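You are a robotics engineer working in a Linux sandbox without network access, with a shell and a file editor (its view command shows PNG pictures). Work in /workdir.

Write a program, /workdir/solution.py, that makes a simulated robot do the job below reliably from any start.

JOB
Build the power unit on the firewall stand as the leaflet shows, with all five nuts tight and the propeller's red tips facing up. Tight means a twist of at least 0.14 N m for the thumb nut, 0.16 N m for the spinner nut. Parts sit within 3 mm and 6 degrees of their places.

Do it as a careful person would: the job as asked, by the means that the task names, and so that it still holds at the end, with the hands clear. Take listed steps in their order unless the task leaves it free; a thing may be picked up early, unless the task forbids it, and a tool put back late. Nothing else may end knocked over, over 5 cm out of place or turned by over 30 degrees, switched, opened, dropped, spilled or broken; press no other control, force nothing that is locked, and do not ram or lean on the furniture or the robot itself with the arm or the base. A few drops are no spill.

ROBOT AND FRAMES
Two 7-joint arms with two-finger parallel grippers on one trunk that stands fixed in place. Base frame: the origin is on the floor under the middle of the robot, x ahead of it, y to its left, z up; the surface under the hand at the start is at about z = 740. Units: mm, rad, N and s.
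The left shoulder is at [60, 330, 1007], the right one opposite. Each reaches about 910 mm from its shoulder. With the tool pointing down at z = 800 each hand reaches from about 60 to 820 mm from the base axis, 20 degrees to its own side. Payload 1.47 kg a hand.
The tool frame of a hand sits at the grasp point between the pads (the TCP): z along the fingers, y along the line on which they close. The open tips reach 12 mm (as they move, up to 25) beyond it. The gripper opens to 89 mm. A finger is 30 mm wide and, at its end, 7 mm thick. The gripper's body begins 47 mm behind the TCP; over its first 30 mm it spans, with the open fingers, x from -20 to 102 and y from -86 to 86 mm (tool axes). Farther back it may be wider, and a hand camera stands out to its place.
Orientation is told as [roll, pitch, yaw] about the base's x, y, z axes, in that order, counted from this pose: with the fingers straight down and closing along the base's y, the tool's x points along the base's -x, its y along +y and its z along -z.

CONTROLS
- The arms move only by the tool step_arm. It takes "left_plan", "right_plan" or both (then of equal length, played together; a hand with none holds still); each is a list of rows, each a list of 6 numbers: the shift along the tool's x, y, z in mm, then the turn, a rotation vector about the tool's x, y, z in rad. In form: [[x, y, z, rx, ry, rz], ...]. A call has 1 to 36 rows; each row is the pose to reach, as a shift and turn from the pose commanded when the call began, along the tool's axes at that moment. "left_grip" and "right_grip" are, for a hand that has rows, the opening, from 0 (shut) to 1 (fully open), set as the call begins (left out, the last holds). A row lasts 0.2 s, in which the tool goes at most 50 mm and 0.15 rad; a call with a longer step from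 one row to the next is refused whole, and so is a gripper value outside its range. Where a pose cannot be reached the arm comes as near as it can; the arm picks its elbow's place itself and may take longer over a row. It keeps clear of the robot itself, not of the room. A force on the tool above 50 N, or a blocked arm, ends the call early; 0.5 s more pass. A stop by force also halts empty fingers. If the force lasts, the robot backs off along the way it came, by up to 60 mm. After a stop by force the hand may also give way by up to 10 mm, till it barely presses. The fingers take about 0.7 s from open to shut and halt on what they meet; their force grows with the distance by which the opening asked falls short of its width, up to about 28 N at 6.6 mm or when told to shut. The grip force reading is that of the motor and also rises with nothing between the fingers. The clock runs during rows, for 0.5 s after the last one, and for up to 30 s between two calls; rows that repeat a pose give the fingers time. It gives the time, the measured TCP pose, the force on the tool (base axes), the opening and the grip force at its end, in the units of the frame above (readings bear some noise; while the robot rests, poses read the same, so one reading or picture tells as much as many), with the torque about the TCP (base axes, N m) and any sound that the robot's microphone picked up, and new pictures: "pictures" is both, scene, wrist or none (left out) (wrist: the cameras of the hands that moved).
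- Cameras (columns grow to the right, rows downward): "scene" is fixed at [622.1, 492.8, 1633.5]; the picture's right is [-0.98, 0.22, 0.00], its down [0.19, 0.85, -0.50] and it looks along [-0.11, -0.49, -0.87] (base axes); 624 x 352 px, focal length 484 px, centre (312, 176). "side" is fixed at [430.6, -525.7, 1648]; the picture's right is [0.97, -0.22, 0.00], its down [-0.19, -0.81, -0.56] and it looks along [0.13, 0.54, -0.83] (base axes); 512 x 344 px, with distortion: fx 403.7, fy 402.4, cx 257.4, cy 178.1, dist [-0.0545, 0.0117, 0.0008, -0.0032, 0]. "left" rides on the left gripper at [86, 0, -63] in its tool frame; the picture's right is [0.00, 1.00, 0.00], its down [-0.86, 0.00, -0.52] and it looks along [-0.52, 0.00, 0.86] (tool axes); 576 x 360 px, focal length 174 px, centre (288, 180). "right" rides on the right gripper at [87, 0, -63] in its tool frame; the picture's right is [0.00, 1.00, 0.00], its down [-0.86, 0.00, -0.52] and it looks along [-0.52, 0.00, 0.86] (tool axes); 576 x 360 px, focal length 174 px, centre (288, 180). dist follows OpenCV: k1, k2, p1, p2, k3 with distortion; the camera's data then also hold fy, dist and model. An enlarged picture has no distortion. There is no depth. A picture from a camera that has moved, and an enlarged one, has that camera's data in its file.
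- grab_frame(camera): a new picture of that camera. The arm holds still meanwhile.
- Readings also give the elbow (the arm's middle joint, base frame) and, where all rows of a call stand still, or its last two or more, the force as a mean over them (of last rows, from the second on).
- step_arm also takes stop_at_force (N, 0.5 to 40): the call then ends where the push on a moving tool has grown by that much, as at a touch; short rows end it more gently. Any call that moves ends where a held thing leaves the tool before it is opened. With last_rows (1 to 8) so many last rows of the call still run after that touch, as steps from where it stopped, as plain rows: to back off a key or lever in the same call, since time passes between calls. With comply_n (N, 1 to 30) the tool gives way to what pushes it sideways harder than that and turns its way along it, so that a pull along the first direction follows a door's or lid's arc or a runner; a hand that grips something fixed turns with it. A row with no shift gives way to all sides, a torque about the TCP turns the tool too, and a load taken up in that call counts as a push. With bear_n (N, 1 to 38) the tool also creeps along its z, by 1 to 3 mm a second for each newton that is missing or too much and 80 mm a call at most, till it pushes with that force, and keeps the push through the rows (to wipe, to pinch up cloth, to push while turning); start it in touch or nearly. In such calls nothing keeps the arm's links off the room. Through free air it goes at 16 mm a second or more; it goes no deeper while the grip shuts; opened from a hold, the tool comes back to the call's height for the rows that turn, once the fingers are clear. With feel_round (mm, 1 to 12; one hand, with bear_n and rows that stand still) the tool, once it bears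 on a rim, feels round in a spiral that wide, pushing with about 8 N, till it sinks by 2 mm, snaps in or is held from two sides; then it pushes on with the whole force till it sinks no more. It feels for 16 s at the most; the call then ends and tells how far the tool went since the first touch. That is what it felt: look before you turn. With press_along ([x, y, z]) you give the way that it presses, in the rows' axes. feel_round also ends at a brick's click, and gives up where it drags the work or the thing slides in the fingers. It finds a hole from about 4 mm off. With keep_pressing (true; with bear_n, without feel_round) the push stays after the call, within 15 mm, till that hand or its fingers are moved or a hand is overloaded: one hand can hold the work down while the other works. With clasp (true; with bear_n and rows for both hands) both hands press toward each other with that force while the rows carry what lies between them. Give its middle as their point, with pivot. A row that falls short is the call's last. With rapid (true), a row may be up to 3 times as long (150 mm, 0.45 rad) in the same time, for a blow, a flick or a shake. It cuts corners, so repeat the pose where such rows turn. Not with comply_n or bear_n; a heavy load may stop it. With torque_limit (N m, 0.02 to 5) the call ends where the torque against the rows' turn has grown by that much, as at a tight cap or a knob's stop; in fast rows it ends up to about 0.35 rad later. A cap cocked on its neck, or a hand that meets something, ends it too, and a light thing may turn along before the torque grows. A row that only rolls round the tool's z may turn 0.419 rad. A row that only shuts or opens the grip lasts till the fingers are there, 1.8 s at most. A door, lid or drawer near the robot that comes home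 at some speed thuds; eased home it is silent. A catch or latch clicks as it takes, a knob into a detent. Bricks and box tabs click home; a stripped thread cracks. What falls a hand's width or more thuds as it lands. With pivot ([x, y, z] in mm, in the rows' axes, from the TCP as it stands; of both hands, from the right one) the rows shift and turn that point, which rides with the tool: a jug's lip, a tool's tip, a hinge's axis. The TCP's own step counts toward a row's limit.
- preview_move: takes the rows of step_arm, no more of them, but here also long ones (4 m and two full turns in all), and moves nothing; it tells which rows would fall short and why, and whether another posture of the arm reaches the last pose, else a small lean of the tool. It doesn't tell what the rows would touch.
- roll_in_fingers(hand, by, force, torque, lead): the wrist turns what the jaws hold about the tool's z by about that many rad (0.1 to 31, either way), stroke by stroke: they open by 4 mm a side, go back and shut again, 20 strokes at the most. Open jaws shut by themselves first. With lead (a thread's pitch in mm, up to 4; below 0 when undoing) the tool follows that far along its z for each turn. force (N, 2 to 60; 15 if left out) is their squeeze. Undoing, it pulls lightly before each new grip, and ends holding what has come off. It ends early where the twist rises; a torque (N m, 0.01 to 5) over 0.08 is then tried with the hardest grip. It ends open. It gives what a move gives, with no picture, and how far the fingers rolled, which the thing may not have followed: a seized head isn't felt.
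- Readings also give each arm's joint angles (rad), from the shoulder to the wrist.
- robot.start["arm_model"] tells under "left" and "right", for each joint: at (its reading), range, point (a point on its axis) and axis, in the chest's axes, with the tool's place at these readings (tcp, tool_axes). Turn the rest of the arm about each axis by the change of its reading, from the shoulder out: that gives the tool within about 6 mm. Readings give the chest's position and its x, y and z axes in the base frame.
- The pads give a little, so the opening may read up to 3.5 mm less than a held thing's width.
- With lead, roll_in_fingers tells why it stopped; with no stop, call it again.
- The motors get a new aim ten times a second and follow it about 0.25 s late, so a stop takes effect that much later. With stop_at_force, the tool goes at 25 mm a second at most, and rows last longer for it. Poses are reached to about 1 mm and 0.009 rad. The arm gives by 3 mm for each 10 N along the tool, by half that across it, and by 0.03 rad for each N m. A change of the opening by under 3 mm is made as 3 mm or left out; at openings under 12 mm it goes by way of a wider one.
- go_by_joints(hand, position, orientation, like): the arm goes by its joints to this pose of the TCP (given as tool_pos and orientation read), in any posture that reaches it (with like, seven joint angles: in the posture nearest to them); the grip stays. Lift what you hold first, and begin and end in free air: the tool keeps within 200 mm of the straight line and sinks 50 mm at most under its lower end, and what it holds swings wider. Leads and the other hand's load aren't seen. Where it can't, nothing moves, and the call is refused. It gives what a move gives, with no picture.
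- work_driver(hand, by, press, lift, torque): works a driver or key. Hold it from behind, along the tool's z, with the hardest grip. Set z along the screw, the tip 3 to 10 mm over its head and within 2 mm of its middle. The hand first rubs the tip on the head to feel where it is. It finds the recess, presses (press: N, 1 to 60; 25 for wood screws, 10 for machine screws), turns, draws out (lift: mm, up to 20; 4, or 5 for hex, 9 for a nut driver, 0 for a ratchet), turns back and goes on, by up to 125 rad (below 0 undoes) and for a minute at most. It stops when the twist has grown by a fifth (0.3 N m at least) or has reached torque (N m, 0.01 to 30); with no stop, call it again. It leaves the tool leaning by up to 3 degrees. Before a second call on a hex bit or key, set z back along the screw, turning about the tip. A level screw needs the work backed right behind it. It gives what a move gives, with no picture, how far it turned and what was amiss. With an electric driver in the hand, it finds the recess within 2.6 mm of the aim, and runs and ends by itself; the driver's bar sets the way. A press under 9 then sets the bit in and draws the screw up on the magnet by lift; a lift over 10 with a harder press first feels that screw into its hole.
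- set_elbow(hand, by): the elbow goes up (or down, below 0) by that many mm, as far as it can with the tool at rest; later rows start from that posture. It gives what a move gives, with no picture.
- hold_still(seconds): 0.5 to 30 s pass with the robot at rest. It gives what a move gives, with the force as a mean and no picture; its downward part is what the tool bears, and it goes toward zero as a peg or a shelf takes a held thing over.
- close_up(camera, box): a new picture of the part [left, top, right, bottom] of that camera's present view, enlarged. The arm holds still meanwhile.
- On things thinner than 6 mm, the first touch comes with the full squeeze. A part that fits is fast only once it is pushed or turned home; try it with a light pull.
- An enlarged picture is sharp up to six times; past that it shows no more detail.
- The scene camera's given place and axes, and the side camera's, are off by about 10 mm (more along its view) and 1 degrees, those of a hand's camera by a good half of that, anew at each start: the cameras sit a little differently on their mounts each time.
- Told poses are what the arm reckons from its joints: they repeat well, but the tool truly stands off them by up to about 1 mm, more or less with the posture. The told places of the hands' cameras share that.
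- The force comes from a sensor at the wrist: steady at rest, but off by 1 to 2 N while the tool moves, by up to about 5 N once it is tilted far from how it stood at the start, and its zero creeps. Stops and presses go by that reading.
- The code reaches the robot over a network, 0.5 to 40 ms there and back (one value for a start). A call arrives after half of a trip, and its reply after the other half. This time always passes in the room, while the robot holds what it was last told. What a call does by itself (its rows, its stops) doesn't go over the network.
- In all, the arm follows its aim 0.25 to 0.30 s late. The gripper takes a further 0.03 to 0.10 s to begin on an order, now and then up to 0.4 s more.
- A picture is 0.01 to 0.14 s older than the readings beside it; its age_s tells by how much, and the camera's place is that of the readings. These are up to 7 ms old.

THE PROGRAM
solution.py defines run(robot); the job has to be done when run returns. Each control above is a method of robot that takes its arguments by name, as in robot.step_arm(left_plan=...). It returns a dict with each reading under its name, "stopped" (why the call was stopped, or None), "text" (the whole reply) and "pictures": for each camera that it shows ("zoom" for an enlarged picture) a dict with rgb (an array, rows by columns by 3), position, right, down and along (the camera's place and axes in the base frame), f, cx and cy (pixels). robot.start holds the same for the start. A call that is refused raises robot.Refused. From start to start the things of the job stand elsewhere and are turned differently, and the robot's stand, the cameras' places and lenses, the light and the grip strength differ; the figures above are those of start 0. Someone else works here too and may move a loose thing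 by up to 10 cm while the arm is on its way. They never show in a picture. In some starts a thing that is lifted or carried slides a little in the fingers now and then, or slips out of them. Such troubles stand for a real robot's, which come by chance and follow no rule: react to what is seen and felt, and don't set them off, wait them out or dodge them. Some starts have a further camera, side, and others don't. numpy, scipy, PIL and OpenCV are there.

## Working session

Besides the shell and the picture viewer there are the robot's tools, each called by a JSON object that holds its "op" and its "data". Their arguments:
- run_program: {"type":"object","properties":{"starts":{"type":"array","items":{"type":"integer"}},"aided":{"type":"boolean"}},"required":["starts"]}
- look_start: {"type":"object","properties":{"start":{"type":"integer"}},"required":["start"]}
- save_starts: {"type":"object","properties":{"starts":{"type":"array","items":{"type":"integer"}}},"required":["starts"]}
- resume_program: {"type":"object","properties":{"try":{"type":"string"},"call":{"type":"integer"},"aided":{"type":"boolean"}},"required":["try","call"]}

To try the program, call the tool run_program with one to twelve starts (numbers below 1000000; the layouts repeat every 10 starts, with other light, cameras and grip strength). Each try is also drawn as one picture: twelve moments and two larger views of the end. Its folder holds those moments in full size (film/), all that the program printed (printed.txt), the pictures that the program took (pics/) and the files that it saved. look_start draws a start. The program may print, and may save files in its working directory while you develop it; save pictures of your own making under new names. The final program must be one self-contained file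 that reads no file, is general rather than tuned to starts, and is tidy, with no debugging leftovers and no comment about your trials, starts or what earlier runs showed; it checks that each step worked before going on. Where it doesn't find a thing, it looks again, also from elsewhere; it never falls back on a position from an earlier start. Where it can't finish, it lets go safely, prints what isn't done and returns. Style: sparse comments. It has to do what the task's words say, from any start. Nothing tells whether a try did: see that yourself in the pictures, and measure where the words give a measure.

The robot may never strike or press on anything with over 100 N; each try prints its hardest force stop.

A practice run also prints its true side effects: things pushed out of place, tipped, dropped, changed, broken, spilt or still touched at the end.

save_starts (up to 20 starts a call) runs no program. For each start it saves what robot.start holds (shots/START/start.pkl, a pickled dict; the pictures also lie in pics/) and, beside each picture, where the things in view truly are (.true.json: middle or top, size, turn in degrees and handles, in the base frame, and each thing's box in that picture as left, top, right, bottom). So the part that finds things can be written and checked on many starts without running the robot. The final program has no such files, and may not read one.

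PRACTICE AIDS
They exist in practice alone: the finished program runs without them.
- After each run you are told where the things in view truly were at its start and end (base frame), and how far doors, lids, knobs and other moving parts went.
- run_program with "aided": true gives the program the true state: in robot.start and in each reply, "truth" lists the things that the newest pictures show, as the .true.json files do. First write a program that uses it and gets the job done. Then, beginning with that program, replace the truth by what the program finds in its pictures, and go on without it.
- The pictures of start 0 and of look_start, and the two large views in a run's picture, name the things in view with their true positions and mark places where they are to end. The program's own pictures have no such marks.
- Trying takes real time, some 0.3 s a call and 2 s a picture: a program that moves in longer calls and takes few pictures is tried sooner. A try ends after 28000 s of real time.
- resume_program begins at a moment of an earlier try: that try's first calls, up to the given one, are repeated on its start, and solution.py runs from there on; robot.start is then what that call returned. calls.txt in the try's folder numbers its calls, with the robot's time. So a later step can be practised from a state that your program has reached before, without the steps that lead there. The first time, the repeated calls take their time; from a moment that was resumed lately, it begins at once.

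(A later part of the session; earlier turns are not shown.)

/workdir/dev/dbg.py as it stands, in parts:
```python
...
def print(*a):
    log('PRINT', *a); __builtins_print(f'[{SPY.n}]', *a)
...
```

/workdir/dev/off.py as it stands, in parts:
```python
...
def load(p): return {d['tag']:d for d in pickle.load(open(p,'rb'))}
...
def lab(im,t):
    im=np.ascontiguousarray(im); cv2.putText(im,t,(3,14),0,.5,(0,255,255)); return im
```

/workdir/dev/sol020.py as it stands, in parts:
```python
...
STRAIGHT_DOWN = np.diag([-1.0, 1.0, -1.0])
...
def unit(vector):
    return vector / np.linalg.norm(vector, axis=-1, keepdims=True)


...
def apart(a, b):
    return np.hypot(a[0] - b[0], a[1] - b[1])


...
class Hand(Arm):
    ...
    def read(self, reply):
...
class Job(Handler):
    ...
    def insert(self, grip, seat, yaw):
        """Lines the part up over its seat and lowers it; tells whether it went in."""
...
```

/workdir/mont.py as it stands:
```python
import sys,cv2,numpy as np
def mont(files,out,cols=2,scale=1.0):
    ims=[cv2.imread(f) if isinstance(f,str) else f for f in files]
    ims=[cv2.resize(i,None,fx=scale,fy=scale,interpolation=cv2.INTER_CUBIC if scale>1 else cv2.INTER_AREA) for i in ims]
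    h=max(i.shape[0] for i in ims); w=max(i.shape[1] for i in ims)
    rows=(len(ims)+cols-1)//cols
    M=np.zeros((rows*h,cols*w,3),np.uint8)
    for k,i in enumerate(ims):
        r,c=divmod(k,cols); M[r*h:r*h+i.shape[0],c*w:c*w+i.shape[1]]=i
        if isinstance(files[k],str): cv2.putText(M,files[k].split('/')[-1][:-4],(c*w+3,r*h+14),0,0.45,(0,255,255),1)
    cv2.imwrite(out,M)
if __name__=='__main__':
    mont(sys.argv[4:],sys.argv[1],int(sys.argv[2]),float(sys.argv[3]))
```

```bash
cd /workdir/runs; sed -n 3,24p 021_start103/log.txt | cut -c1-330; awk '{print $1,$2,$4}' 020_start107/calls.txt | sed -n 250,620p | awk '{if($3!=p){printf "%s@%s:%s ",$1,$2,$3}; p=$3}'
```

```text
[79 71s] survey 15 of 15 boar89(526,-50,740) rest81(631,-338,740) prop82(630,-337,762) cont80(441,121,740) moto77(720,-224,740) cowl74(683,168,740) nut95(541,-232,740) wash95(502,-144,756) stan94(414,-75,740) nut93(586,15,740) nut92(462,232,740) stan91(634,-184,740) nut91(588,-76,740) stan91(577,-181,740) driv85(807,-121,740) st
[79 71s] make room driver [ 807.21 -121.4   740.  ]
[84 109s] seen driver right [ 801.08 -121.4   770.02    0.     -0.25] [ 0.94 -0.08  0.  ] 0.84 ERR [ 1.  -1.5  0. ] t0
[87 113s] shut 27.2 27.9 [-0.2 -0.3 -0.3]
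[90 120s] travel: short stopped (right hand): the held thing left the tool; the commanded pose is now the measured one [433.2   28.1  814.2   -2.09  -0.26] [370.02  24.13 795.02   3.84  -0.25]
[90 120s] PRINT making room: it slipped out of the fingers
[130 143s] survey 15 of 15 boar89(526,-50,740) rest81(631,-338,740) prop83(630,-337,762) cont79(440,121,740) moto78(720,-224,740) cowl76(684,168,740) nut95(541,-232,740) wash94(502,-145,756) stan94(414,-75,740) nut93(586,15,740) nut93(462,232,740) stan92(634,-184,740) stan92(577,-181,740) nut91(588,-77,740) driv85(450,28,740) st
[130 143s] make room standoff [795.23  99.69 740.  ]
[133 176s] seen standoff left [785.83 105.12 781.98   2.62   0.45] [ 0.21 -0.05 -0.  ] 0.64 ERR [ 0.4  0.6 -0. ] t0
[136 181s] shut 13.6 28.2 [0.5 0.1 0.7]
[144 193s] set down standoff [339.46  35.19 781.98   3.14   0.45] None
[150 203s] seen controller right [440.38 121.45 768.47  -0.19   0.  ] [ 0.52 -0.34  0.  ] 0.91 ERR [ 0.7 -1.9  0. ] t0 y-0
[153 208s] shut 54.7 27.7 [-0.2 -0.5 -0.6]
[155 211s] travel: short stopped (right hand): the held thing left the tool; the commanded pose is now the measured one [508.7  103.1  821.4   -0.82  -0.  ] [690.14 -51.12 843.1   -3.14   0.  ]
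[155 211s] PRINT controller: it slipped out of the fingers
[195 234s] survey 15 of 15 boar90(526,-50,740) rest81(631,-338,740) prop81(631,-337,762) moto79(720,-224,740) cont77(493,107,740) cowl75(684,168,740) nut95(541,-232,740) wash95(502,-144,756) stan93(414,-77,740) nut93(586,15,740) stan93(577,-181,740) stan93(351,36,740) nut92(587,-77,740) nut91(462,232,740) stan91(634,-184,740) dr
[200 268s] seen controller right [492.92 107.18 768.47  -0.75   0.  ] [ 0.73 -0.81  0.  ] 0.92 ERR [ 0.5 -1.7  0. ] t0 y0
[203 273s] shut 55.2 27.9 [-0.1  0.  -0.1]
[206 277s] travel: short stopped (right hand): the held thing left the tool; the commanded pose is now the measured one [588.8   58.4  874.5   -1.67  -0.01] [690.62 -51.12 842.8   -3.14  -0.  ]
[206 277s] PRINT controller: it slipped out of the fingers
[246 300s] survey 15 of 15 boar90(526,-50,740) rest80(631,-338,740) cont89(580,137,740) prop83(630,-337,762) moto79(720,-224,740) cowl76(685,168,740) nut95(541,-232,740) wash95(502,-145,756) stan94(414,-76,740) nut93(586,15,740) nut92(462,232,740) stan92(577,-182,740) stan92(634,-185,740) nut92(588,-76,740) stan91(351,36,740) dr
[296 355s] survey 15 of 15 boar90(525,-52,740) rest82(630,-339,740) cont89(580,135,740) prop88(630,-340,762) moto79(720,-226,740) cowl76(684,168,740) wash98(501,-147,756) nut95(541,-234,740) stan94(414,-78,740) nut94(588,-77,740) nut93(586,13,740) nut92(462,230,740) stan92(351,34,740) stan92(577,-184,740) stan92(634,-187,740) dr
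250@336.0:step_arm 257@346.8:go_by_joints 258@347.7:step_arm 376@603.4:go_by_joints 377@604.9:step_arm 378@604.9:close_up 379@605.9:step_arm 387@617.1:go_by_joints 388@618.3:step_arm 389@618.3:close_up 393@620.0:go_by_joints 394@621.0:step_arm 395@621.0:close_up 399@622.7:go_by_joints 400@623.6:step_arm 401@623.6:close_up 405@625.5:go_by_joints 406@626.4:step_arm 407@628.1:go_by_joints 408@629.6:step_arm 409@629.6:close_up 413@631.5:go_by_joints 414@632.4:step_arm 415@632.4:close_up 419@634.1:go_by_joints 420@635.0:step_arm 421@635.0:close_up 425@654.7:go_by_joints 426@655.6:step_arm 427@658.9:go_by_joints 428@660.6:step_arm 429@660.6:close_up 430@663.0:step_arm 435@670.7:go_by_joints 436@672.2:step_arm 437@672.2:close_up 438@673.7:step_arm 444@683.7:go_by_joints 445@684.9:step_arm 
```

```bash
cd /workdir/dev; cat > /tmp/c.py <<'EOF'
exec(open("off.py").read())
C=pickle.load(open('/workdir/runs/021_start105/calls.pkl','rb'))
r=C[88][2]; print(r['text'][:700])
F=np.array(r['right_force']); T=np.array(r['right_ft_torque'])*1000; tcp=np.array(r['right_tool_pos']); A=Rotation.from_euler('xyz',r['right_orientation']).as_matrix()@STRAIGHT_DOWN
p0=np.cross(F,T)/(F@F); print(F,T,T@unit(F))
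for t in range(-120,41,10):
    p=p0+t*unit(F); print(t,(tcp+p-[690,-50,0]).round(1),'r %.1f'%apart(tcp+p,[690,-50]),'tool',(A.T@p).round(1))
EOF
python3 /tmp/c.py; ls ../runs/021_start105/film
```

```text
time_s: 118.9
left_tool_pos: [391.6, 390.4, 1026.3]
left_orientation: [-0.002, -0.007, -2.962]
left_force: [-0.1, 0.2, 0.3]
left_ft_torque: [-0.02, -0.03, 0.0]
left_opening: 88.8
left_grip_force: 0.0
left_joint angles: [-0.173, -0.483, -0.005, 2.325, -0.005, 1.307, 0.005]
left_elbow: [-28.0, 315.1, 1291.1]
right_tool_pos: [789.5, -102.7, 797.9]
right_orientation: [-0.006, -0.33, 0.494]
right_force: [35.9, 12.1, -26.3]
right_ft_torque: [-0.46, 0.1, -1.13]
right_opening: 13.2
right_grip_force: 23.7
right_joint angles: [0.307, 1.023, -0.028, 1.079, 0.127, 0.717, 2.862]
right_elbow: [325.0, -248.0, 1115.0]
right joints allow a turn about the tool's z of: [0.349, -6.283]
chest position: [1.4, 0.2
[ 35.9  12.1 -26.3] [ -460.   100. -1130.] 312.56481619029034
-120 [  0.9 -59.4 870.6] r 59.4 tool [ 61.6  40.2 -98.2]
-110 [  8.7 -56.8 864.9] r 57.5 tool [ 55.8  38.9 -90.2]
-100 [ 16.5 -54.2 859.2] r 56.6 tool [ 50.   37.6 -82.2]
-90 [ 24.2 -51.6 853.5] r 57.0 tool [ 44.1  36.2 -74.1]
-80 [ 32.  -48.9 847.8] r 58.5 tool [ 38.3  34.9 -66.1]
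-70 [ 39.8 -46.3 842.1] r 61.1 tool [ 32.5  33.6 -58.1]
-60 [ 47.6 -43.7 836.4] r 64.6 tool [ 26.7  32.2 -50.1]
-50 [ 55.4 -41.1 830.7] r 68.9 tool [ 20.9  30.9 -42. ]
-40 [ 63.2 -38.4 825. ] r 73.9 tool [ 15.1  29.6 -34. ]
-30 [ 71.  -35.8 819.3] r 79.5 tool [  9.3  28.3 -26. ]
-20 [ 78.7 -33.2 813.6] r 85.4 tool [  3.4  26.9 -17.9]
-10 [ 86.5 -30.6 807.9] r 91.8 tool [-2.4 25.6 -9.9]
0 [ 94.3 -27.9 802.2] r 98.4 tool [-8.2 24.3 -1.9]
10 [102.1 -25.3 796.5] r 105.2 tool [-14.   22.9   6.1]
20 [109.9 -22.7 790.8] r 112.2 tool [-19.8  21.6  14.2]
30 [117.7 -20.1 785.1] r 119.4 tool [-25.6  20.3  22.2]
40 [125.4 -17.4 779.4] r 126.7 tool [-31.4  18.9  30.2]
00_0s.png
01_5s.png
02_17s.png
03_24s.png
04_36s.png
05_43s.png
06_55s.png
07_61s.png
08_72s.png
09_105s.png
10_119s.png
11_120s.png
```

View /workdir/runs/021_start105/film.png

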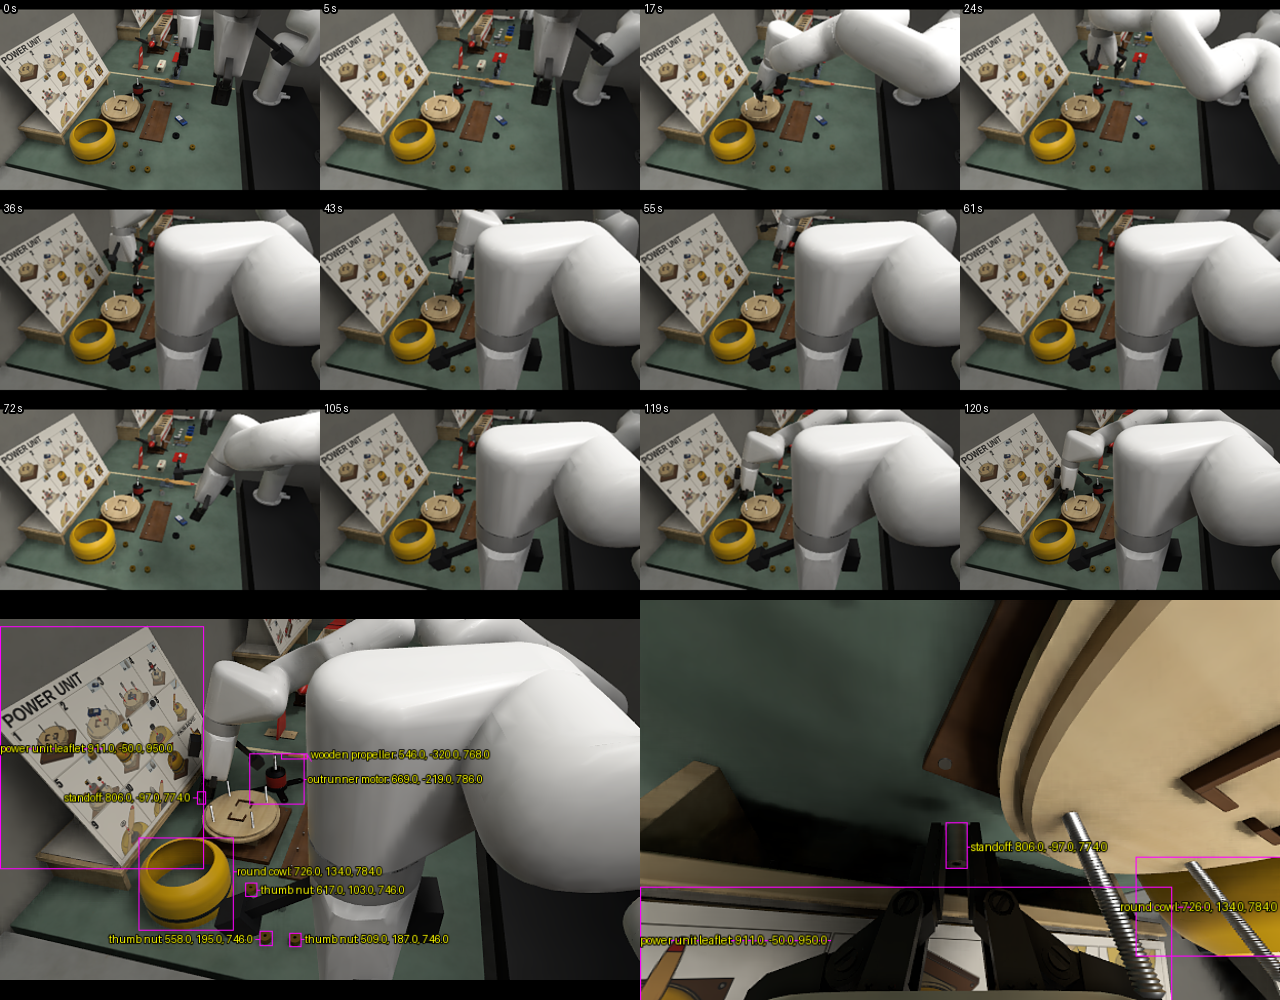

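```bash
cd /workdir/runs/020_start103; awk '{print $1,$2,$4}' calls.txt | sed -n 80,420p | awk '{if($3!=p){printf "%s@%s:%s ",$1,$2,substr($3,1,2)}; p=$3}'; echo; ls pics | grep png | tr '\n' ' ' | cut -c1-2500; cat pics/$(ls pics | grep json | sed -n 100p)
```

```text
80@104.6:go 81@105.6:st 82@109.6:go 83@110.9:st 84@110.9:cl 85@111.8:st 90@122.4:go 91@123.3:st 97@154.6:go 98@156.3:st 99@159.3:go 100@160.5:st 101@160.5:cl 102@161.4:st 109@171.8:go 110@173.1:st 111@173.1:cl 115@174.8:go 116@175.8:st 117@175.8:cl 121@177.5:go 122@178.4:st 123@178.4:cl 127@181.1:go 128@182.8:st 129@184.4:go 130@185.4:st 131@185.4:cl 135@187.7:go 136@189.4:st 137@189.4:cl 141@191.0:go 142@191.9:st 143@191.9:cl 147@221.5:go 148@222.4:st 149@222.4:cl 150@223.5:st 154@231.8:go 155@233.1:st 156@233.1:cl 157@234.4:st 163@251.0:cl 164@253.9:st 165@256.4:go 166@257.3:st 167@260.8:go 168@262.0:st 169@262.0:cl 170@263.7:st 175@270.5:go 176@271.6:st 177@271.6:cl 178@273.0:st 183@281.3:cl 184@284.0:st 185@286.2:go 186@287.1:st 187@289.4:go 188@290.3:st 189@290.3:cl 190@291.2:st 195@299.2:go 196@300.3:st 197@300.3:cl 198@301.7:st 205@317.0:cl 206@320.2:st 207@322.4:go 208@323.3:st 209@326.1:go 210@327.8:st 211@327.8:cl 212@328.7:st 216@335.6:go 217@336.5:st 218@336.5:cl 219@337.9:st 224@346.5:cl 225@349.4:st 226@351.8:go 227@352.7:st 228@354.3:go 229@355.3:st 230@355.3:cl 231@356.2:st 233@360.1:go 234@361.0:st 235@361.0:cl 239@362.6:go 240@363.6:st 241@363.6:cl 245@365.2:go 246@366.1:st 247@366.1:cl 251@367.8:go 252@368.7:st 253@371.2:go 254@373.4:st 255@373.4:cl 259@375.8:go 260@376.7:st 261@376.7:cl 265@378.3:go 266@380.0:st 267@380.0:cl 271@399.0:go 272@399.9:st 273@401.6:go 274@402.5:st 275@402.5:cl 276@403.4:st 278@407.1:go 279@408.0:st 280@408.0:cl 284@409.7:go 285@410.6:st 286@410.6:cl 290@412.2:go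 291@413.1:st 292@413.2:cl 296@414.8:go 297@415.7:st 298@417.4:go 299@418.4:st 300@418.4:cl 304@420.1:go 305@421.1:st 306@421.1:cl 310@422.6:go 311@423.6:st 312@423.6:cl 316@441.6:go 317@442.5:st 318@442.5:cl 322@444.2:go 323@445.1:st 324@445.1:cl 328@446.8:go 329@447.7:st 330@447.7:cl 334@449.5:go 335@450.4:st 336@450.4:cl 340@452.1:go 341@453.0:st 342@455.0:go 343@455.9:st 344@455.9:cl 348@457.5:go 349@458.5:st 350@458.5:cl 354@460.2:go 355@461.1:st 356@461.1:cl 360@462.9:go 361@463.8:st 362@463.8:cl 366@495.2:go 367@496.1:st 368@498.1:go 369@499.0:st 370@499.0:cl 371@500.0:st 375@506.7:go 376@507.6:st 382@515.8:go 383@516.7:st 384@516.7:cl 388@518.4:go 389@519.3:st 390@519.3:cl 394@521.0:go 395@522.0:st 396@522.0:cl 400@523.9:go 401@524.8:st 402@527.2:go 403@528.9:st 404@528.9:cl 408@530.6:go 409@531.5:st 410@531.5:cl 414@533.1:go 415@534.1:st 416@534.1:cl 420@555.6:go 
000_left.png 000_right.png 000_scene.png 000_side.png 001_right.png 007_zoom.png 010_zoom.png 014_zoom.png 017_zoom.png 021_zoom.png 024_zoom.png 031_zoom.png 034_zoom.png 038_zoom.png 041_zoom.png 045_zoom.png 048_zoom.png 052_zoom.png 053_zoom.png 054_zoom.png 055_zoom.png 058_zoom.png 059_zoom.png 060_zoom.png 061_zoom.png 065_zoom.png 066_zoom.png 067_zoom.png 068_zoom.png 074_zoom.png 075_zoom.png 076_zoom.png 077_zoom.png 081_zoom.png 082_zoom.png 083_zoom.png 084_zoom.png 087_zoom.png 088_zoom.png 089_zoom.png 090_zoom.png 097_zoom.png 118_zoom.png 129_zoom.png 130_zoom.png 131_zoom.png 132_zoom.png 135_zoom.png 136_zoom.png 137_zoom.png 138_zoom.png 142_zoom.png 143_zoom.png 144_zoom.png 145_zoom.png 150_zoom.png 151_zoom.png 152_zoom.png 153_zoom.png 157_zoom.png 158_zoom.png 159_zoom.png 160_zoom.png 163_zoom.png 164_zoom.png 165_zoom.png 166_zoom.png 170_zoom.png 177_zoom.png 186_zoom.png 193_zoom.png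 201_zoom.png 208_zoom.png 214_zoom.png 223_zoom.png 232_zoom.png 238_zoom.png 246_zoom.png 252_zoom.png 259_zoom.png 264_zoom.png 265_zoom.png 266_zoom.png 267_zoom.png 270_zoom.png 271_zoom.png 272_zoom.png 273_zoom.png 276_zoom.png 277_zoom.png 278_zoom.png 279_zoom.png 285_zoom.png 286_zoom.png 287_zoom.png 288_zoom.png 291_zoom.png 292_zoom.png 293_zoom.png 294_zoom.png 297_zoom.png 298_zoom.png 299_zoom.png 300_zoom.png 306_zoom.png 311_zoom.png 312_zoom.png 313_zoom.png 314_zoom.png 317_zoom.png 318_zoom.png 319_zoom.png 320_zoom.png 323_zoom.png 324_zoom.png 325_zoom.png 326_zoom.png 331_zoom.png 332_zoom.png 333_zoom.png 334_zoom.png 338_zoom.png 339_zoom.png 340_zoom.png 341_zoom.png 344_zoom.png 345_zoom.png 346_zoom.png 347_zoom.png 351_zoom.png 352_zoom.png 353_zoom.png 354_zoom.png 357_zoom.png 358_zoom.png 359_zoom.png 360_zoom.png 363_zoom.png 364_zoom.png 365_zoom.png 366_zoom.png 369_zoom.png 370_zoom.png 371_zoom.png 372_zoom.png 377_zoom.png 378_zoom.png 379_zoom.png 380_zoom.png 383_zoom.png 384_zoom.png 385_zoom.png 386_zoom.png 389_zoom.png 390_zoom.png 391_zoom.png 392_zoom.png 395_zoom.png 396_zoom.png 397_zoom.png 398_zoom.png 404_zoom.png 418_zoom.png 419_zoom.png 420_zoom.png 421_zoom.png 424_zoom.png 425_zoom.png 426_zoom.png 427_zoom.png 431_zoom.png 432_zoom.png 433_zoom.png 434_zoom.png 439_zoom.png 440_zoom.png 441_zoom.png 442_zoom.png 445_zoom.png 446_zoom.png 447_zoom.png 448_zoom.png 451_zoom.png 452_zoom.png 453_zoom.png 454_zoom.png 458_zoom.png 459_zoom.png 460_zoom.png 461_zoom.png 464_zoom.png 465_zoom.png 4
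{"position": [570.4, 226.3, 1040.2], "right": [0.0054, -1.0, 0.0022], "down": [-0.9706, -0.0047, 0.2405], "along": [-0.2405, -0.0035, -0.9706], "f": 521.0, "cx": 0.0, "cy": 180.0, "age_s": 0.043}
```

```bash
cd /workdir/dev; cat > /tmp/v.py <<'EOF'
import sys; sys.path.insert(0,'/workdir/dev')
from off import *
ims=[]
for n in (97,118,259,306,404):
    f=f'/workdir/runs/020_start103/pics/{n:03d}_zoom'; j=json.load(open(f+'.json')); print(n,j['position'],j['along'],j['right'])
    ims.append(lab(cv2.imread(f+'.png'),str(n)))
ims.append(cv2.resize(cv2.imread('/workdir/runs/020_start103/film.png')[600:,640:],(576,360)))
mont(ims,'/tmp/v.png',3)
EOF
python3 /tmp/v.py; sed -n 97,110p ../runs/020_start103/calls.txt | tr '\n' ';'
```

```text
97 [702.6, -124.4, 838.2] [0.7106, 0.0022, -0.7036] [-0.0027, 1.0, 0.0004]
118 [828.9, 80.5, 908.8] [-0.0802, 0.0438, -0.9959] [-0.5038, -0.8639, 0.0025]
259 [538.0, -216.5, 874.4] [-0.5097, -0.0921, -0.8554] [0.1754, -0.9845, 0.0014]
306 [518.5, -175.5, 874.5] [-0.3978, -0.3336, -0.8546] [0.6453, -0.7639, -0.0022]
404 [743.4, 157.8, 960.3] [-0.1875, 0.0274, -0.9819] [-0.1747, -0.9846, 0.0059]
97 154.6 s go_by_joints;98 156.3 s step_arm;99 159.3 s go_by_joints;100 160.5 s step_arm;101 160.5 s close_up;102 161.4 s step_arm;103 163.8 s step_arm;104 165.8 s step_arm;105 166.9 s step_arm;106 168.2 s step_arm;107 168.9 s step_arm;108 170.1 s step_arm;109 171.8 s go_by_joints;110 173.1 s step_arm;
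```

View /tmp/v.png

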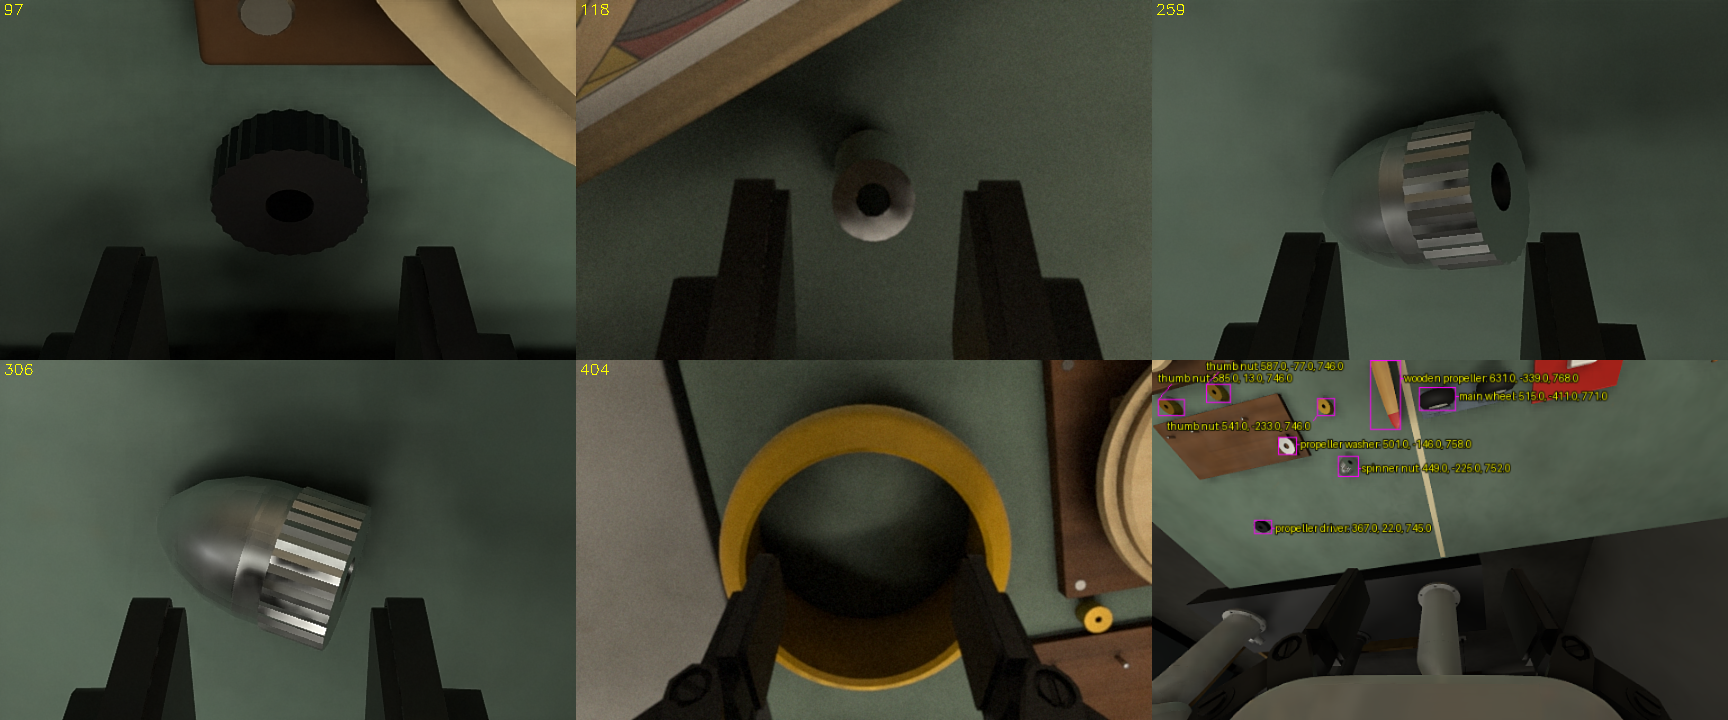

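```bash
cd /workdir/dev; wc -l p*.py; cat p8_job.py
```

```text
  274 p1_core.py
  159 p2_hand.py
   63 p3_stand.py
   86 p4_world.py
  251 p5_see.py
  265 p6_cell.py
  304 p7_grip.py
  340 p8_job.py
    5 pano.py
 1747 total


# ---------------------------------------------------------------- the job

class Seat:
    """Where a part belongs: on a stud or else in the middle, at height z; entry is the top of what it slips over."""

    def __init__(self, kind, z, entry, stud=None, tight=None):
        self.kind, self.z, self.entry, self.stud, self.tight = kind, z, entry, stud, tight

    def __str__(self):
        name = {"nut": "thumb nut", "spinner": "spinner nut"}.get(self.kind, self.kind)
        return name if self.stud is None else f"{name} on stud {self.stud + 1}"


STUD_ORDER = (0, 3, 1, 2)
SEATS = ([Seat("controller", WALL_Z, WALL_Z + 5)] + [Seat("standoff", WALL_Z, STUD_Z, i) for i in STUD_ORDER]
         + [Seat("motor", MOTOR_Z, STUD_Z)] + [Seat("nut", NUT_Z, STUD_Z, i, 0.14) for i in STUD_ORDER]
         + [Seat("cowl", LIP_Z, SHAFT_Z), Seat("driver", DRIVER_Z, SHAFT_Z), Seat("propeller", PROP_Z, SHAFT_Z),
            Seat("washer", WASHER_Z, SHAFT_Z), Seat("spinner", SPINNER_Z, SHAFT_Z, tight=0.16)])
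ATTEMPTS = 6
STROKE_STEP = 0.07
STROKE_GRIPS = (  # lean, and the place along the fingertips that keeps their lower corner next to the nut's axis
    (0.0, 0), (0.0, 7), (0.0, -7), (0.1, -7), (0.2, -8), (0.28, -9), (0.35, -10), (0.5, -11.5), (0.6, -12),
    (0.7, -12.5))
NUT_PLAY = 7.0


class Job(Handler):
    done = 0

    def seated(self, seat):
        point = self.on_stand(0, 0, seat.z) if seat.stud is None else self.stud(seat.stud, seat.z)
        return Part(seat.kind, point, self.stand[3] + np.pi)

    def wanted(self):
        """The kinds of the parts that may still be loose."""
        return [seat.kind for i, seat in enumerate(SEATS) if i >= (len(self.built) if seat.tight else self.done)]

    def persist(self, what, action, *arguments):
        """Tries an action again after a mishap, each time with a fresh look round."""
        for attempt in range(ATTEMPTS):
            try:
                if attempt:
                    self.let_go()
                    self.survey(self.wanted(), thorough=attempt > 1)
                return action(*arguments)
            except (Failed, self.robot.Refused) as trouble:
                print(f"{what}: {trouble}")
        raise Failed(f"{what} did not work out")

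    # ------------------------------------------------------------ fetching

    def plan_fitting(self, part, seat):
        """The best grip that takes an upright part to its seat, with the hand's yaw there, or None."""
        goal, solids, way_out = self.seated(seat), self.solids(part), self.way_out(part)
        best, plan = -np.inf, None
        for hand, lean in itertools.product(self.hands, LEANS):
            eases = {}
            for grip in carrying_grips(hand, part, lean):
                yaws = ALL_YAWS
                if part.kind in SYMMETRY:
                    yaws = goal.yaw - grip.turn(lean) + np.arange(0, 6.28, SYMMETRY[part.kind])
                keys = [round(wrap(yaw) / 0.05) for yaw in yaws]
                for key, yaw in zip(keys, yaws):
                    if key not in eases:
                        eases[key] = self.ease(hand, grip.pose(goal.foot, yaw, lean), (seat.entry + 13 - seat.z) * UP,
                                               grip.loose, solids)
                places = [(eases[key], yaw) for key, yaw in zip(keys, yaws) if eases[key] is not None]
                if places and max(places)[0] + 14 - 3 * lean > best:
                    score = self.ease_of_taking(grip, solids, way_out)
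                    if score is not None and score + max(places)[0] > best:
                        best, plan = score + max(places)[0], (grip, max(places)[1])
        return plan

    def plan_clearing(self, part):
        """A grip and a pose that take a neighbour away from a part; the propeller only if no other can go."""
        def gap(other):
            return min(solid.distance(part.middle[None])[0] for solid in other.solids())

        others = [other for other in self.parts if other is not part and gap(other) < 110]
        others.sort(key=lambda other: (other.kind == "propeller", gap(other)))
        return next(filter(None, map(self.plan_relay, others)), None)

    def detour(self, part, seat):
        """A grip and a pose that bring a part nearer to being fitted: stood up, set elsewhere or given room."""
        if part.lying:
            plan = self.plan_righting(part) or self.plan_relay(part, self.plan_righting)
        else:
            plan = self.plan_relay(part, lambda moved: self.plan_fitting(moved, seat))
        return plan or self.plan_clearing(part)

    def fetch(self, seat):
        """Picks up a part for a seat; gives the grip and the hand's yaw at the seat."""
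        for _ in range(5):
            parts = sorted((part for part in self.parts if part.kind == seat.kind),
                           key=lambda part: apart(part.foot, self.seated(seat).foot))
            if not parts:
                raise Failed("it was not found")
            plan = next(filter(None, (self.plan_fitting(part, seat) for part in parts if not part.lying)), None)
            if plan:
                self.take(plan[0])
                return plan
            plan = next(filter(None, (self.detour(part, seat) for part in parts)), None)
            if not plan:
                break
            self.carry(*plan)
        raise Failed("no hand can get to it")

    def is_shut_in(self, part):
        """Whether the growing unit will be in the way of every ordinary grip on a loose part."""
        last = max(i for i, seat in enumerate(SEATS) if seat.kind == part.kind)
        solids = self.solids(part) + [solid for seat in SEATS[:last] for solid in self.seated(seat).solids()]
        grips = (grip for lean in LEANS for hand in self.hands for grip in carrying_grips(hand, part, lean))
        way_out = self.way_out(part)
        return all(self.ease_of_taking(grip, solids, way_out) is None for grip in grips)

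    def make_room(self):
        for _ in range(6):
            parts = (part for part in self.parts if apart(part.middle, self.stand) < 220 and self.is_shut_in(part))
            plan = next(filter(None, (self.plan_relay(part) or self.plan_clearing(part) for part in parts)), None)
            if not plan:
                return
            say("make room", plan[0].part.kind, plan[0].part.foot)  #DBG
            self.carry(*plan)

    # ------------------------------------------------------------ fitting

    def inspect(self, grip):
        """Measures how the part sits in the fingers."""
        hand, part = grip.hand, grip.part
        grip.follow(hand.pose)
        part.locate_held(hand.look(part.middle, part.frame), hand.pose[3])
        if part.kind == "propeller":
            part.follow_blades(hand.look())
        before = grip.foot  #DBG
        grip.record(hand.pose)
        say("held", part.kind, grip.foot - before, np.degrees(part.tilt), part.share, true_error(part))  #DBG

    def insert(self, grip, seat, yaw):
        """Lines the part up over its seat and lowers it; tells whether it went in."""
        hand, goal = grip.hand, self.seated(seat)
        self.inspect(grip)
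        lean = grip.upright_lean()
        if seat.kind in SYMMETRY:
            yaw += wrap(goal.yaw - grip.turn(lean) - yaw, SYMMETRY[seat.kind])
        pose = grip.pose(at_height(goal.foot, seat.entry + 4), yaw, lean)
        hand.move(pose)
        if apart(hand.tcp, pose) > 0.35:
            hand.move(pose)
        inside = min(seat.entry - 3, WALL_Z - 3 if seat.kind == "cowl" else np.inf)
        for _ in range(3):
            hand.shift((seat.z - 0.5 - grip.foot_height()) * UP, pace=2, stop_at_force=4 if seat.tight else 7)
            self.check(grip)
            say("  down", hand.tcp[:2] - pose[:2], hand.force, grip.foot_height() - seat.z, bool(hand.stopped))  #DBG
            if grip.foot_height() < (inside if seat.tight else seat.z + 2):
                return True
            hand.play([hand.pose] * 3, bear_n=8, feel_round=3, press_along=(hand.axes.T @ -UP).tolist())
            self.check(grip)
            say("  feel", hand.tcp[:2] - pose[:2], hand.force, grip.foot_height() - seat.z, (hand.stopped or "")[30:110])  #DBG
            if grip.foot_height() > inside:
                break
        return grip.foot_height() < inside

    def find_askew(self, hand, seat):
        """None if the part shows on its seat, from where the hand is or from higher up; else the part as it sits."""
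        askew = []
        for height in (None, 170, 230):
            goal, part = self.seated(seat), self.seated(seat)
            if height:
                self.travel(hand, self.vantage(hand, goal.middle, height, (height - 200) / 50), FULL_OPEN)
            score = self.sight(hand, part, 4)
            say("sits", seat.kind, part.foot - goal.foot, np.degrees(wrap(part.yaw - goal.yaw)), score, true_error(goal))  #DBG
            if score > 0.4 and apart(part.foot, goal.foot) < 2.5 and abs(wrap(part.yaw - goal.yaw)) < 0.08:
                return None
            askew += [part] * int(score > 0.5)
        if len(askew) < 2:
            raise Failed("it does not show on its seat")
        return askew[-1]

    def put_on(self, seat):
        """Takes a part to its seat and lets go of it there; gives the hand."""
        grip, yaw = self.fetch(seat)
        above = at_height(self.seated(seat).foot, seat.entry + 13)
        self.travel(grip.hand, grip.pose(above, yaw, grip.upright_lean()), load=grip.load())
        for _ in range(3):
            self.check(grip)
            if self.insert(grip, seat, yaw):
                self.release(grip)
                self.built.append(self.seated(seat))
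                return grip.hand
            grip.hand.shift((above[2] - grip.foot_height()) * UP, pace=10)
        raise Failed("it would not go on")

    def fit(self, seat):
        for _ in range(3):
            hand = self.put_on(seat)
            askew = None if seat.tight else self.find_askew(hand, seat)
            if askew is None:
                return
            self.built.pop()
            self.parts.append(askew)
        raise Failed("it stays askew")

    # ------------------------------------------------------------ screwing

    def plan_stroke(self):
        """The hand with the best room for a clockwise sweep round the last nut, and its poses, taken from the nut.

        A sweep should span an eighth of a turn, the step at which the knurl settles between the fingers.
        """
        nut, best, plan = self.built[-1], 0.0, None
        solids, shape = self.solids(nut), hand_shape(2 * nut.radius + NUT_PLAY)
        low = nut.foot[2] + (1.6 if nut.kind == "nut" else 4)
        for hand, (lean, along) in itertools.product(self.hands, STROKE_GRIPS):
            poses = [pinch(hand, nut, yaw, lean, 2 * nut.radius, nut.foot, low, along)[0].start
                     for yaw in hand.outward(nut.foot) + np.arange(2.8, -2.8, -STROKE_STEP)]
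            rooms, joints = [], None
            for pose in poses:
                joints = hand.solve(lifted(pose, 3 * UP), joints)
                slack, clear = (0, 0) if joints is None else self.room(hand, joints, shape, solids)
                rooms.append(min(slack / 2, clear, 4.4) + 0.001 * min(slack, 2 * clear + 40))
            for first in range(len(poses) - 9):
                trust = (1 - 0.3 * lean - 0.005 * abs(along)) * 0.7 ** self.repeats(hand, poses[first])
                for count in range(9, min(32, len(poses) - first + 1), 2):
                    room = min(rooms[first:first + count])
                    merit = trust * count / (count + 9) * max(room - 1, 0) ** 0.5 * (1 if count > 12 else 0.5)
                    if merit > best:
                        best, plan = merit, (hand, [lifted(pose, -nut.foot) for pose in poses[first:first + count]])
                        self.why = lean, along, count, room  #DBG
        if plan is None:
            raise Failed("there is no room to turn it")
        return plan

    def unclasp(self, hand):
        """Opens the fingers round the last nut; gives the shift of the hand that would ease the nut's pull on them."""
        force = hand.force
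        hand.grip(2 * self.built[-1].radius + NUT_PLAY)
        return 0.08 * hand.axes[:, 1] * ((force - hand.force) @ hand.axes[:, 1])

    def stroke(self, hand, poses, limit, slow=False):
        """Shuts the fingers on the nut, turns till the twist is at limit, opens them and turns back.

        Gives the angle turned, whether the limit was met, and the shift that would centre the hand better.
        """
        hand.play(poses[::1 if slow else 2] + poses[-1:], 0.0, loaded=True, torque_limit=limit)
        stopped, spread = hand.stopped or "", hand.opening - 2 * self.built[-1].radius
        angle = wrap(poses[0][3] - hand.pose[3])
        shift = self.unclasp(hand)
        log("  st", angle, limit, shift / 0.08, spread, hand.tcp - poses[min(max(round(angle / STROKE_STEP), 0), len(poses) - 1)][:3], hand.joints[2], stopped[:70])  #DBG
        if stopped and "torque" not in stopped:
            raise Failed("the hand was held up")
        if not -4.5 < spread < (10 if stopped else 2.5):
            raise Failed("the fingers came off it")
        hand.play(poses[max(round(angle / STROKE_STEP) - 1, 0)::-2] + poses[:1] * 2, loaded=True)
        return angle, bool(stopped) and spread < 2.5, shift

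    def tighten(self, hand, sweep, axis, twist):
        """Turns a nut till it keeps resisting with more than twist, then as far as the fingers can."""
        centre, turns, resisted = axis, 0.0, []
        while sum(resisted[-5:]) < 3:
            if turns > 13:
                raise Failed("it does not get tight")
            slow = any(resisted) or turns > 8
            poses = [lifted(pose, axis) for pose in sweep[:15 if slow else None]]
            angle, met, shift = self.stroke(hand, poses, twist + (0.05 if turns < 9 else 0.01), slow)
            turns += angle / (2 * np.pi)
            resisted.append(met)
            axis = centre + np.clip(axis + shift * (not met) - centre, -2, 2)
        note_tight(self, hand, turns, axis)  #DBG
        with contextlib.suppress(Failed):
            for first in (0, 2):
                self.stroke(hand, [lifted(pose, axis) for pose in sweep[first:first + 15]], 0.5)
        return axis  #DBG

    def screw(self, seat):
        hand, sweep = self.plan_stroke()
        self.use(hand)
        nut = self.built[-1]
        start = lifted(sweep[0], nut.foot)
        self.remember(hand, start)
        say("stroke", hand.name, start, self.why)  #DBG
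        self.travel(hand, lifted(start, 25 * UP), 2 * nut.radius + NUT_PLAY)
        try:
            hand.move(start, pace=4, stop_at_force=6)
            if hand.tcp[2] > start[2] + 2:
                raise Failed("the fingers met something")
            hand.move(start)
            hand.grip(0.0)
            found = hand.opening > 2 * nut.radius - 4.5
            axis = nut.foot + self.unclasp(hand)
            if not found:
                self.built.pop()
                raise Failed("it is not on its thread")
            axis = (  #DBG
            self.tighten(hand, sweep, axis, seat.tight)
            ); probe(self, hand, sweep, axis, seat)  #DBG
        finally:
            hand.shift(25 * UP)

    # ------------------------------------------------------------ all steps

    def mount(self, seat):
        """Fits a part, unless an earlier attempt has left it on its seat, and tightens it."""
        if not seat.tight and sum(part.kind == seat.kind for part in self.parts) == self.wanted().count(seat.kind):
            del self.built[self.done:]
        if len(self.built) == self.done:
            self.fit(seat)
        if seat.tight:
            self.screw(seat)
        self.done += 1

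    def build(self):
        self.find_stand()
        for hand in self.hands[::-1]:
            self.learn_camera(hand)
        self.survey(self.wanted())
        self.persist("making room", self.make_room)
        for seat in SEATS:
            self.persist(seat, self.mount, seat)

    def withdraw(self):
        with contextlib.suppress(Failed, self.robot.Refused):
            self.let_go()
        for hand in self.hands:
            try:
                self.park(hand)
            except (Failed, self.robot.Refused) as trouble:
                print(f"The {hand.name} hand is not parked, as {trouble}.")


def run(robot):
    job = Job(robot)
    try:
        job.build()
        print("The power unit is built and all five nuts are tight.")
    except (Failed, robot.Refused) as trouble:
        print(f"Stopped, as {trouble}. Not done: {', '.join(str(seat) for seat in SEATS[job.done:])}.")
    if job.stand is not None:
        job.withdraw()
```

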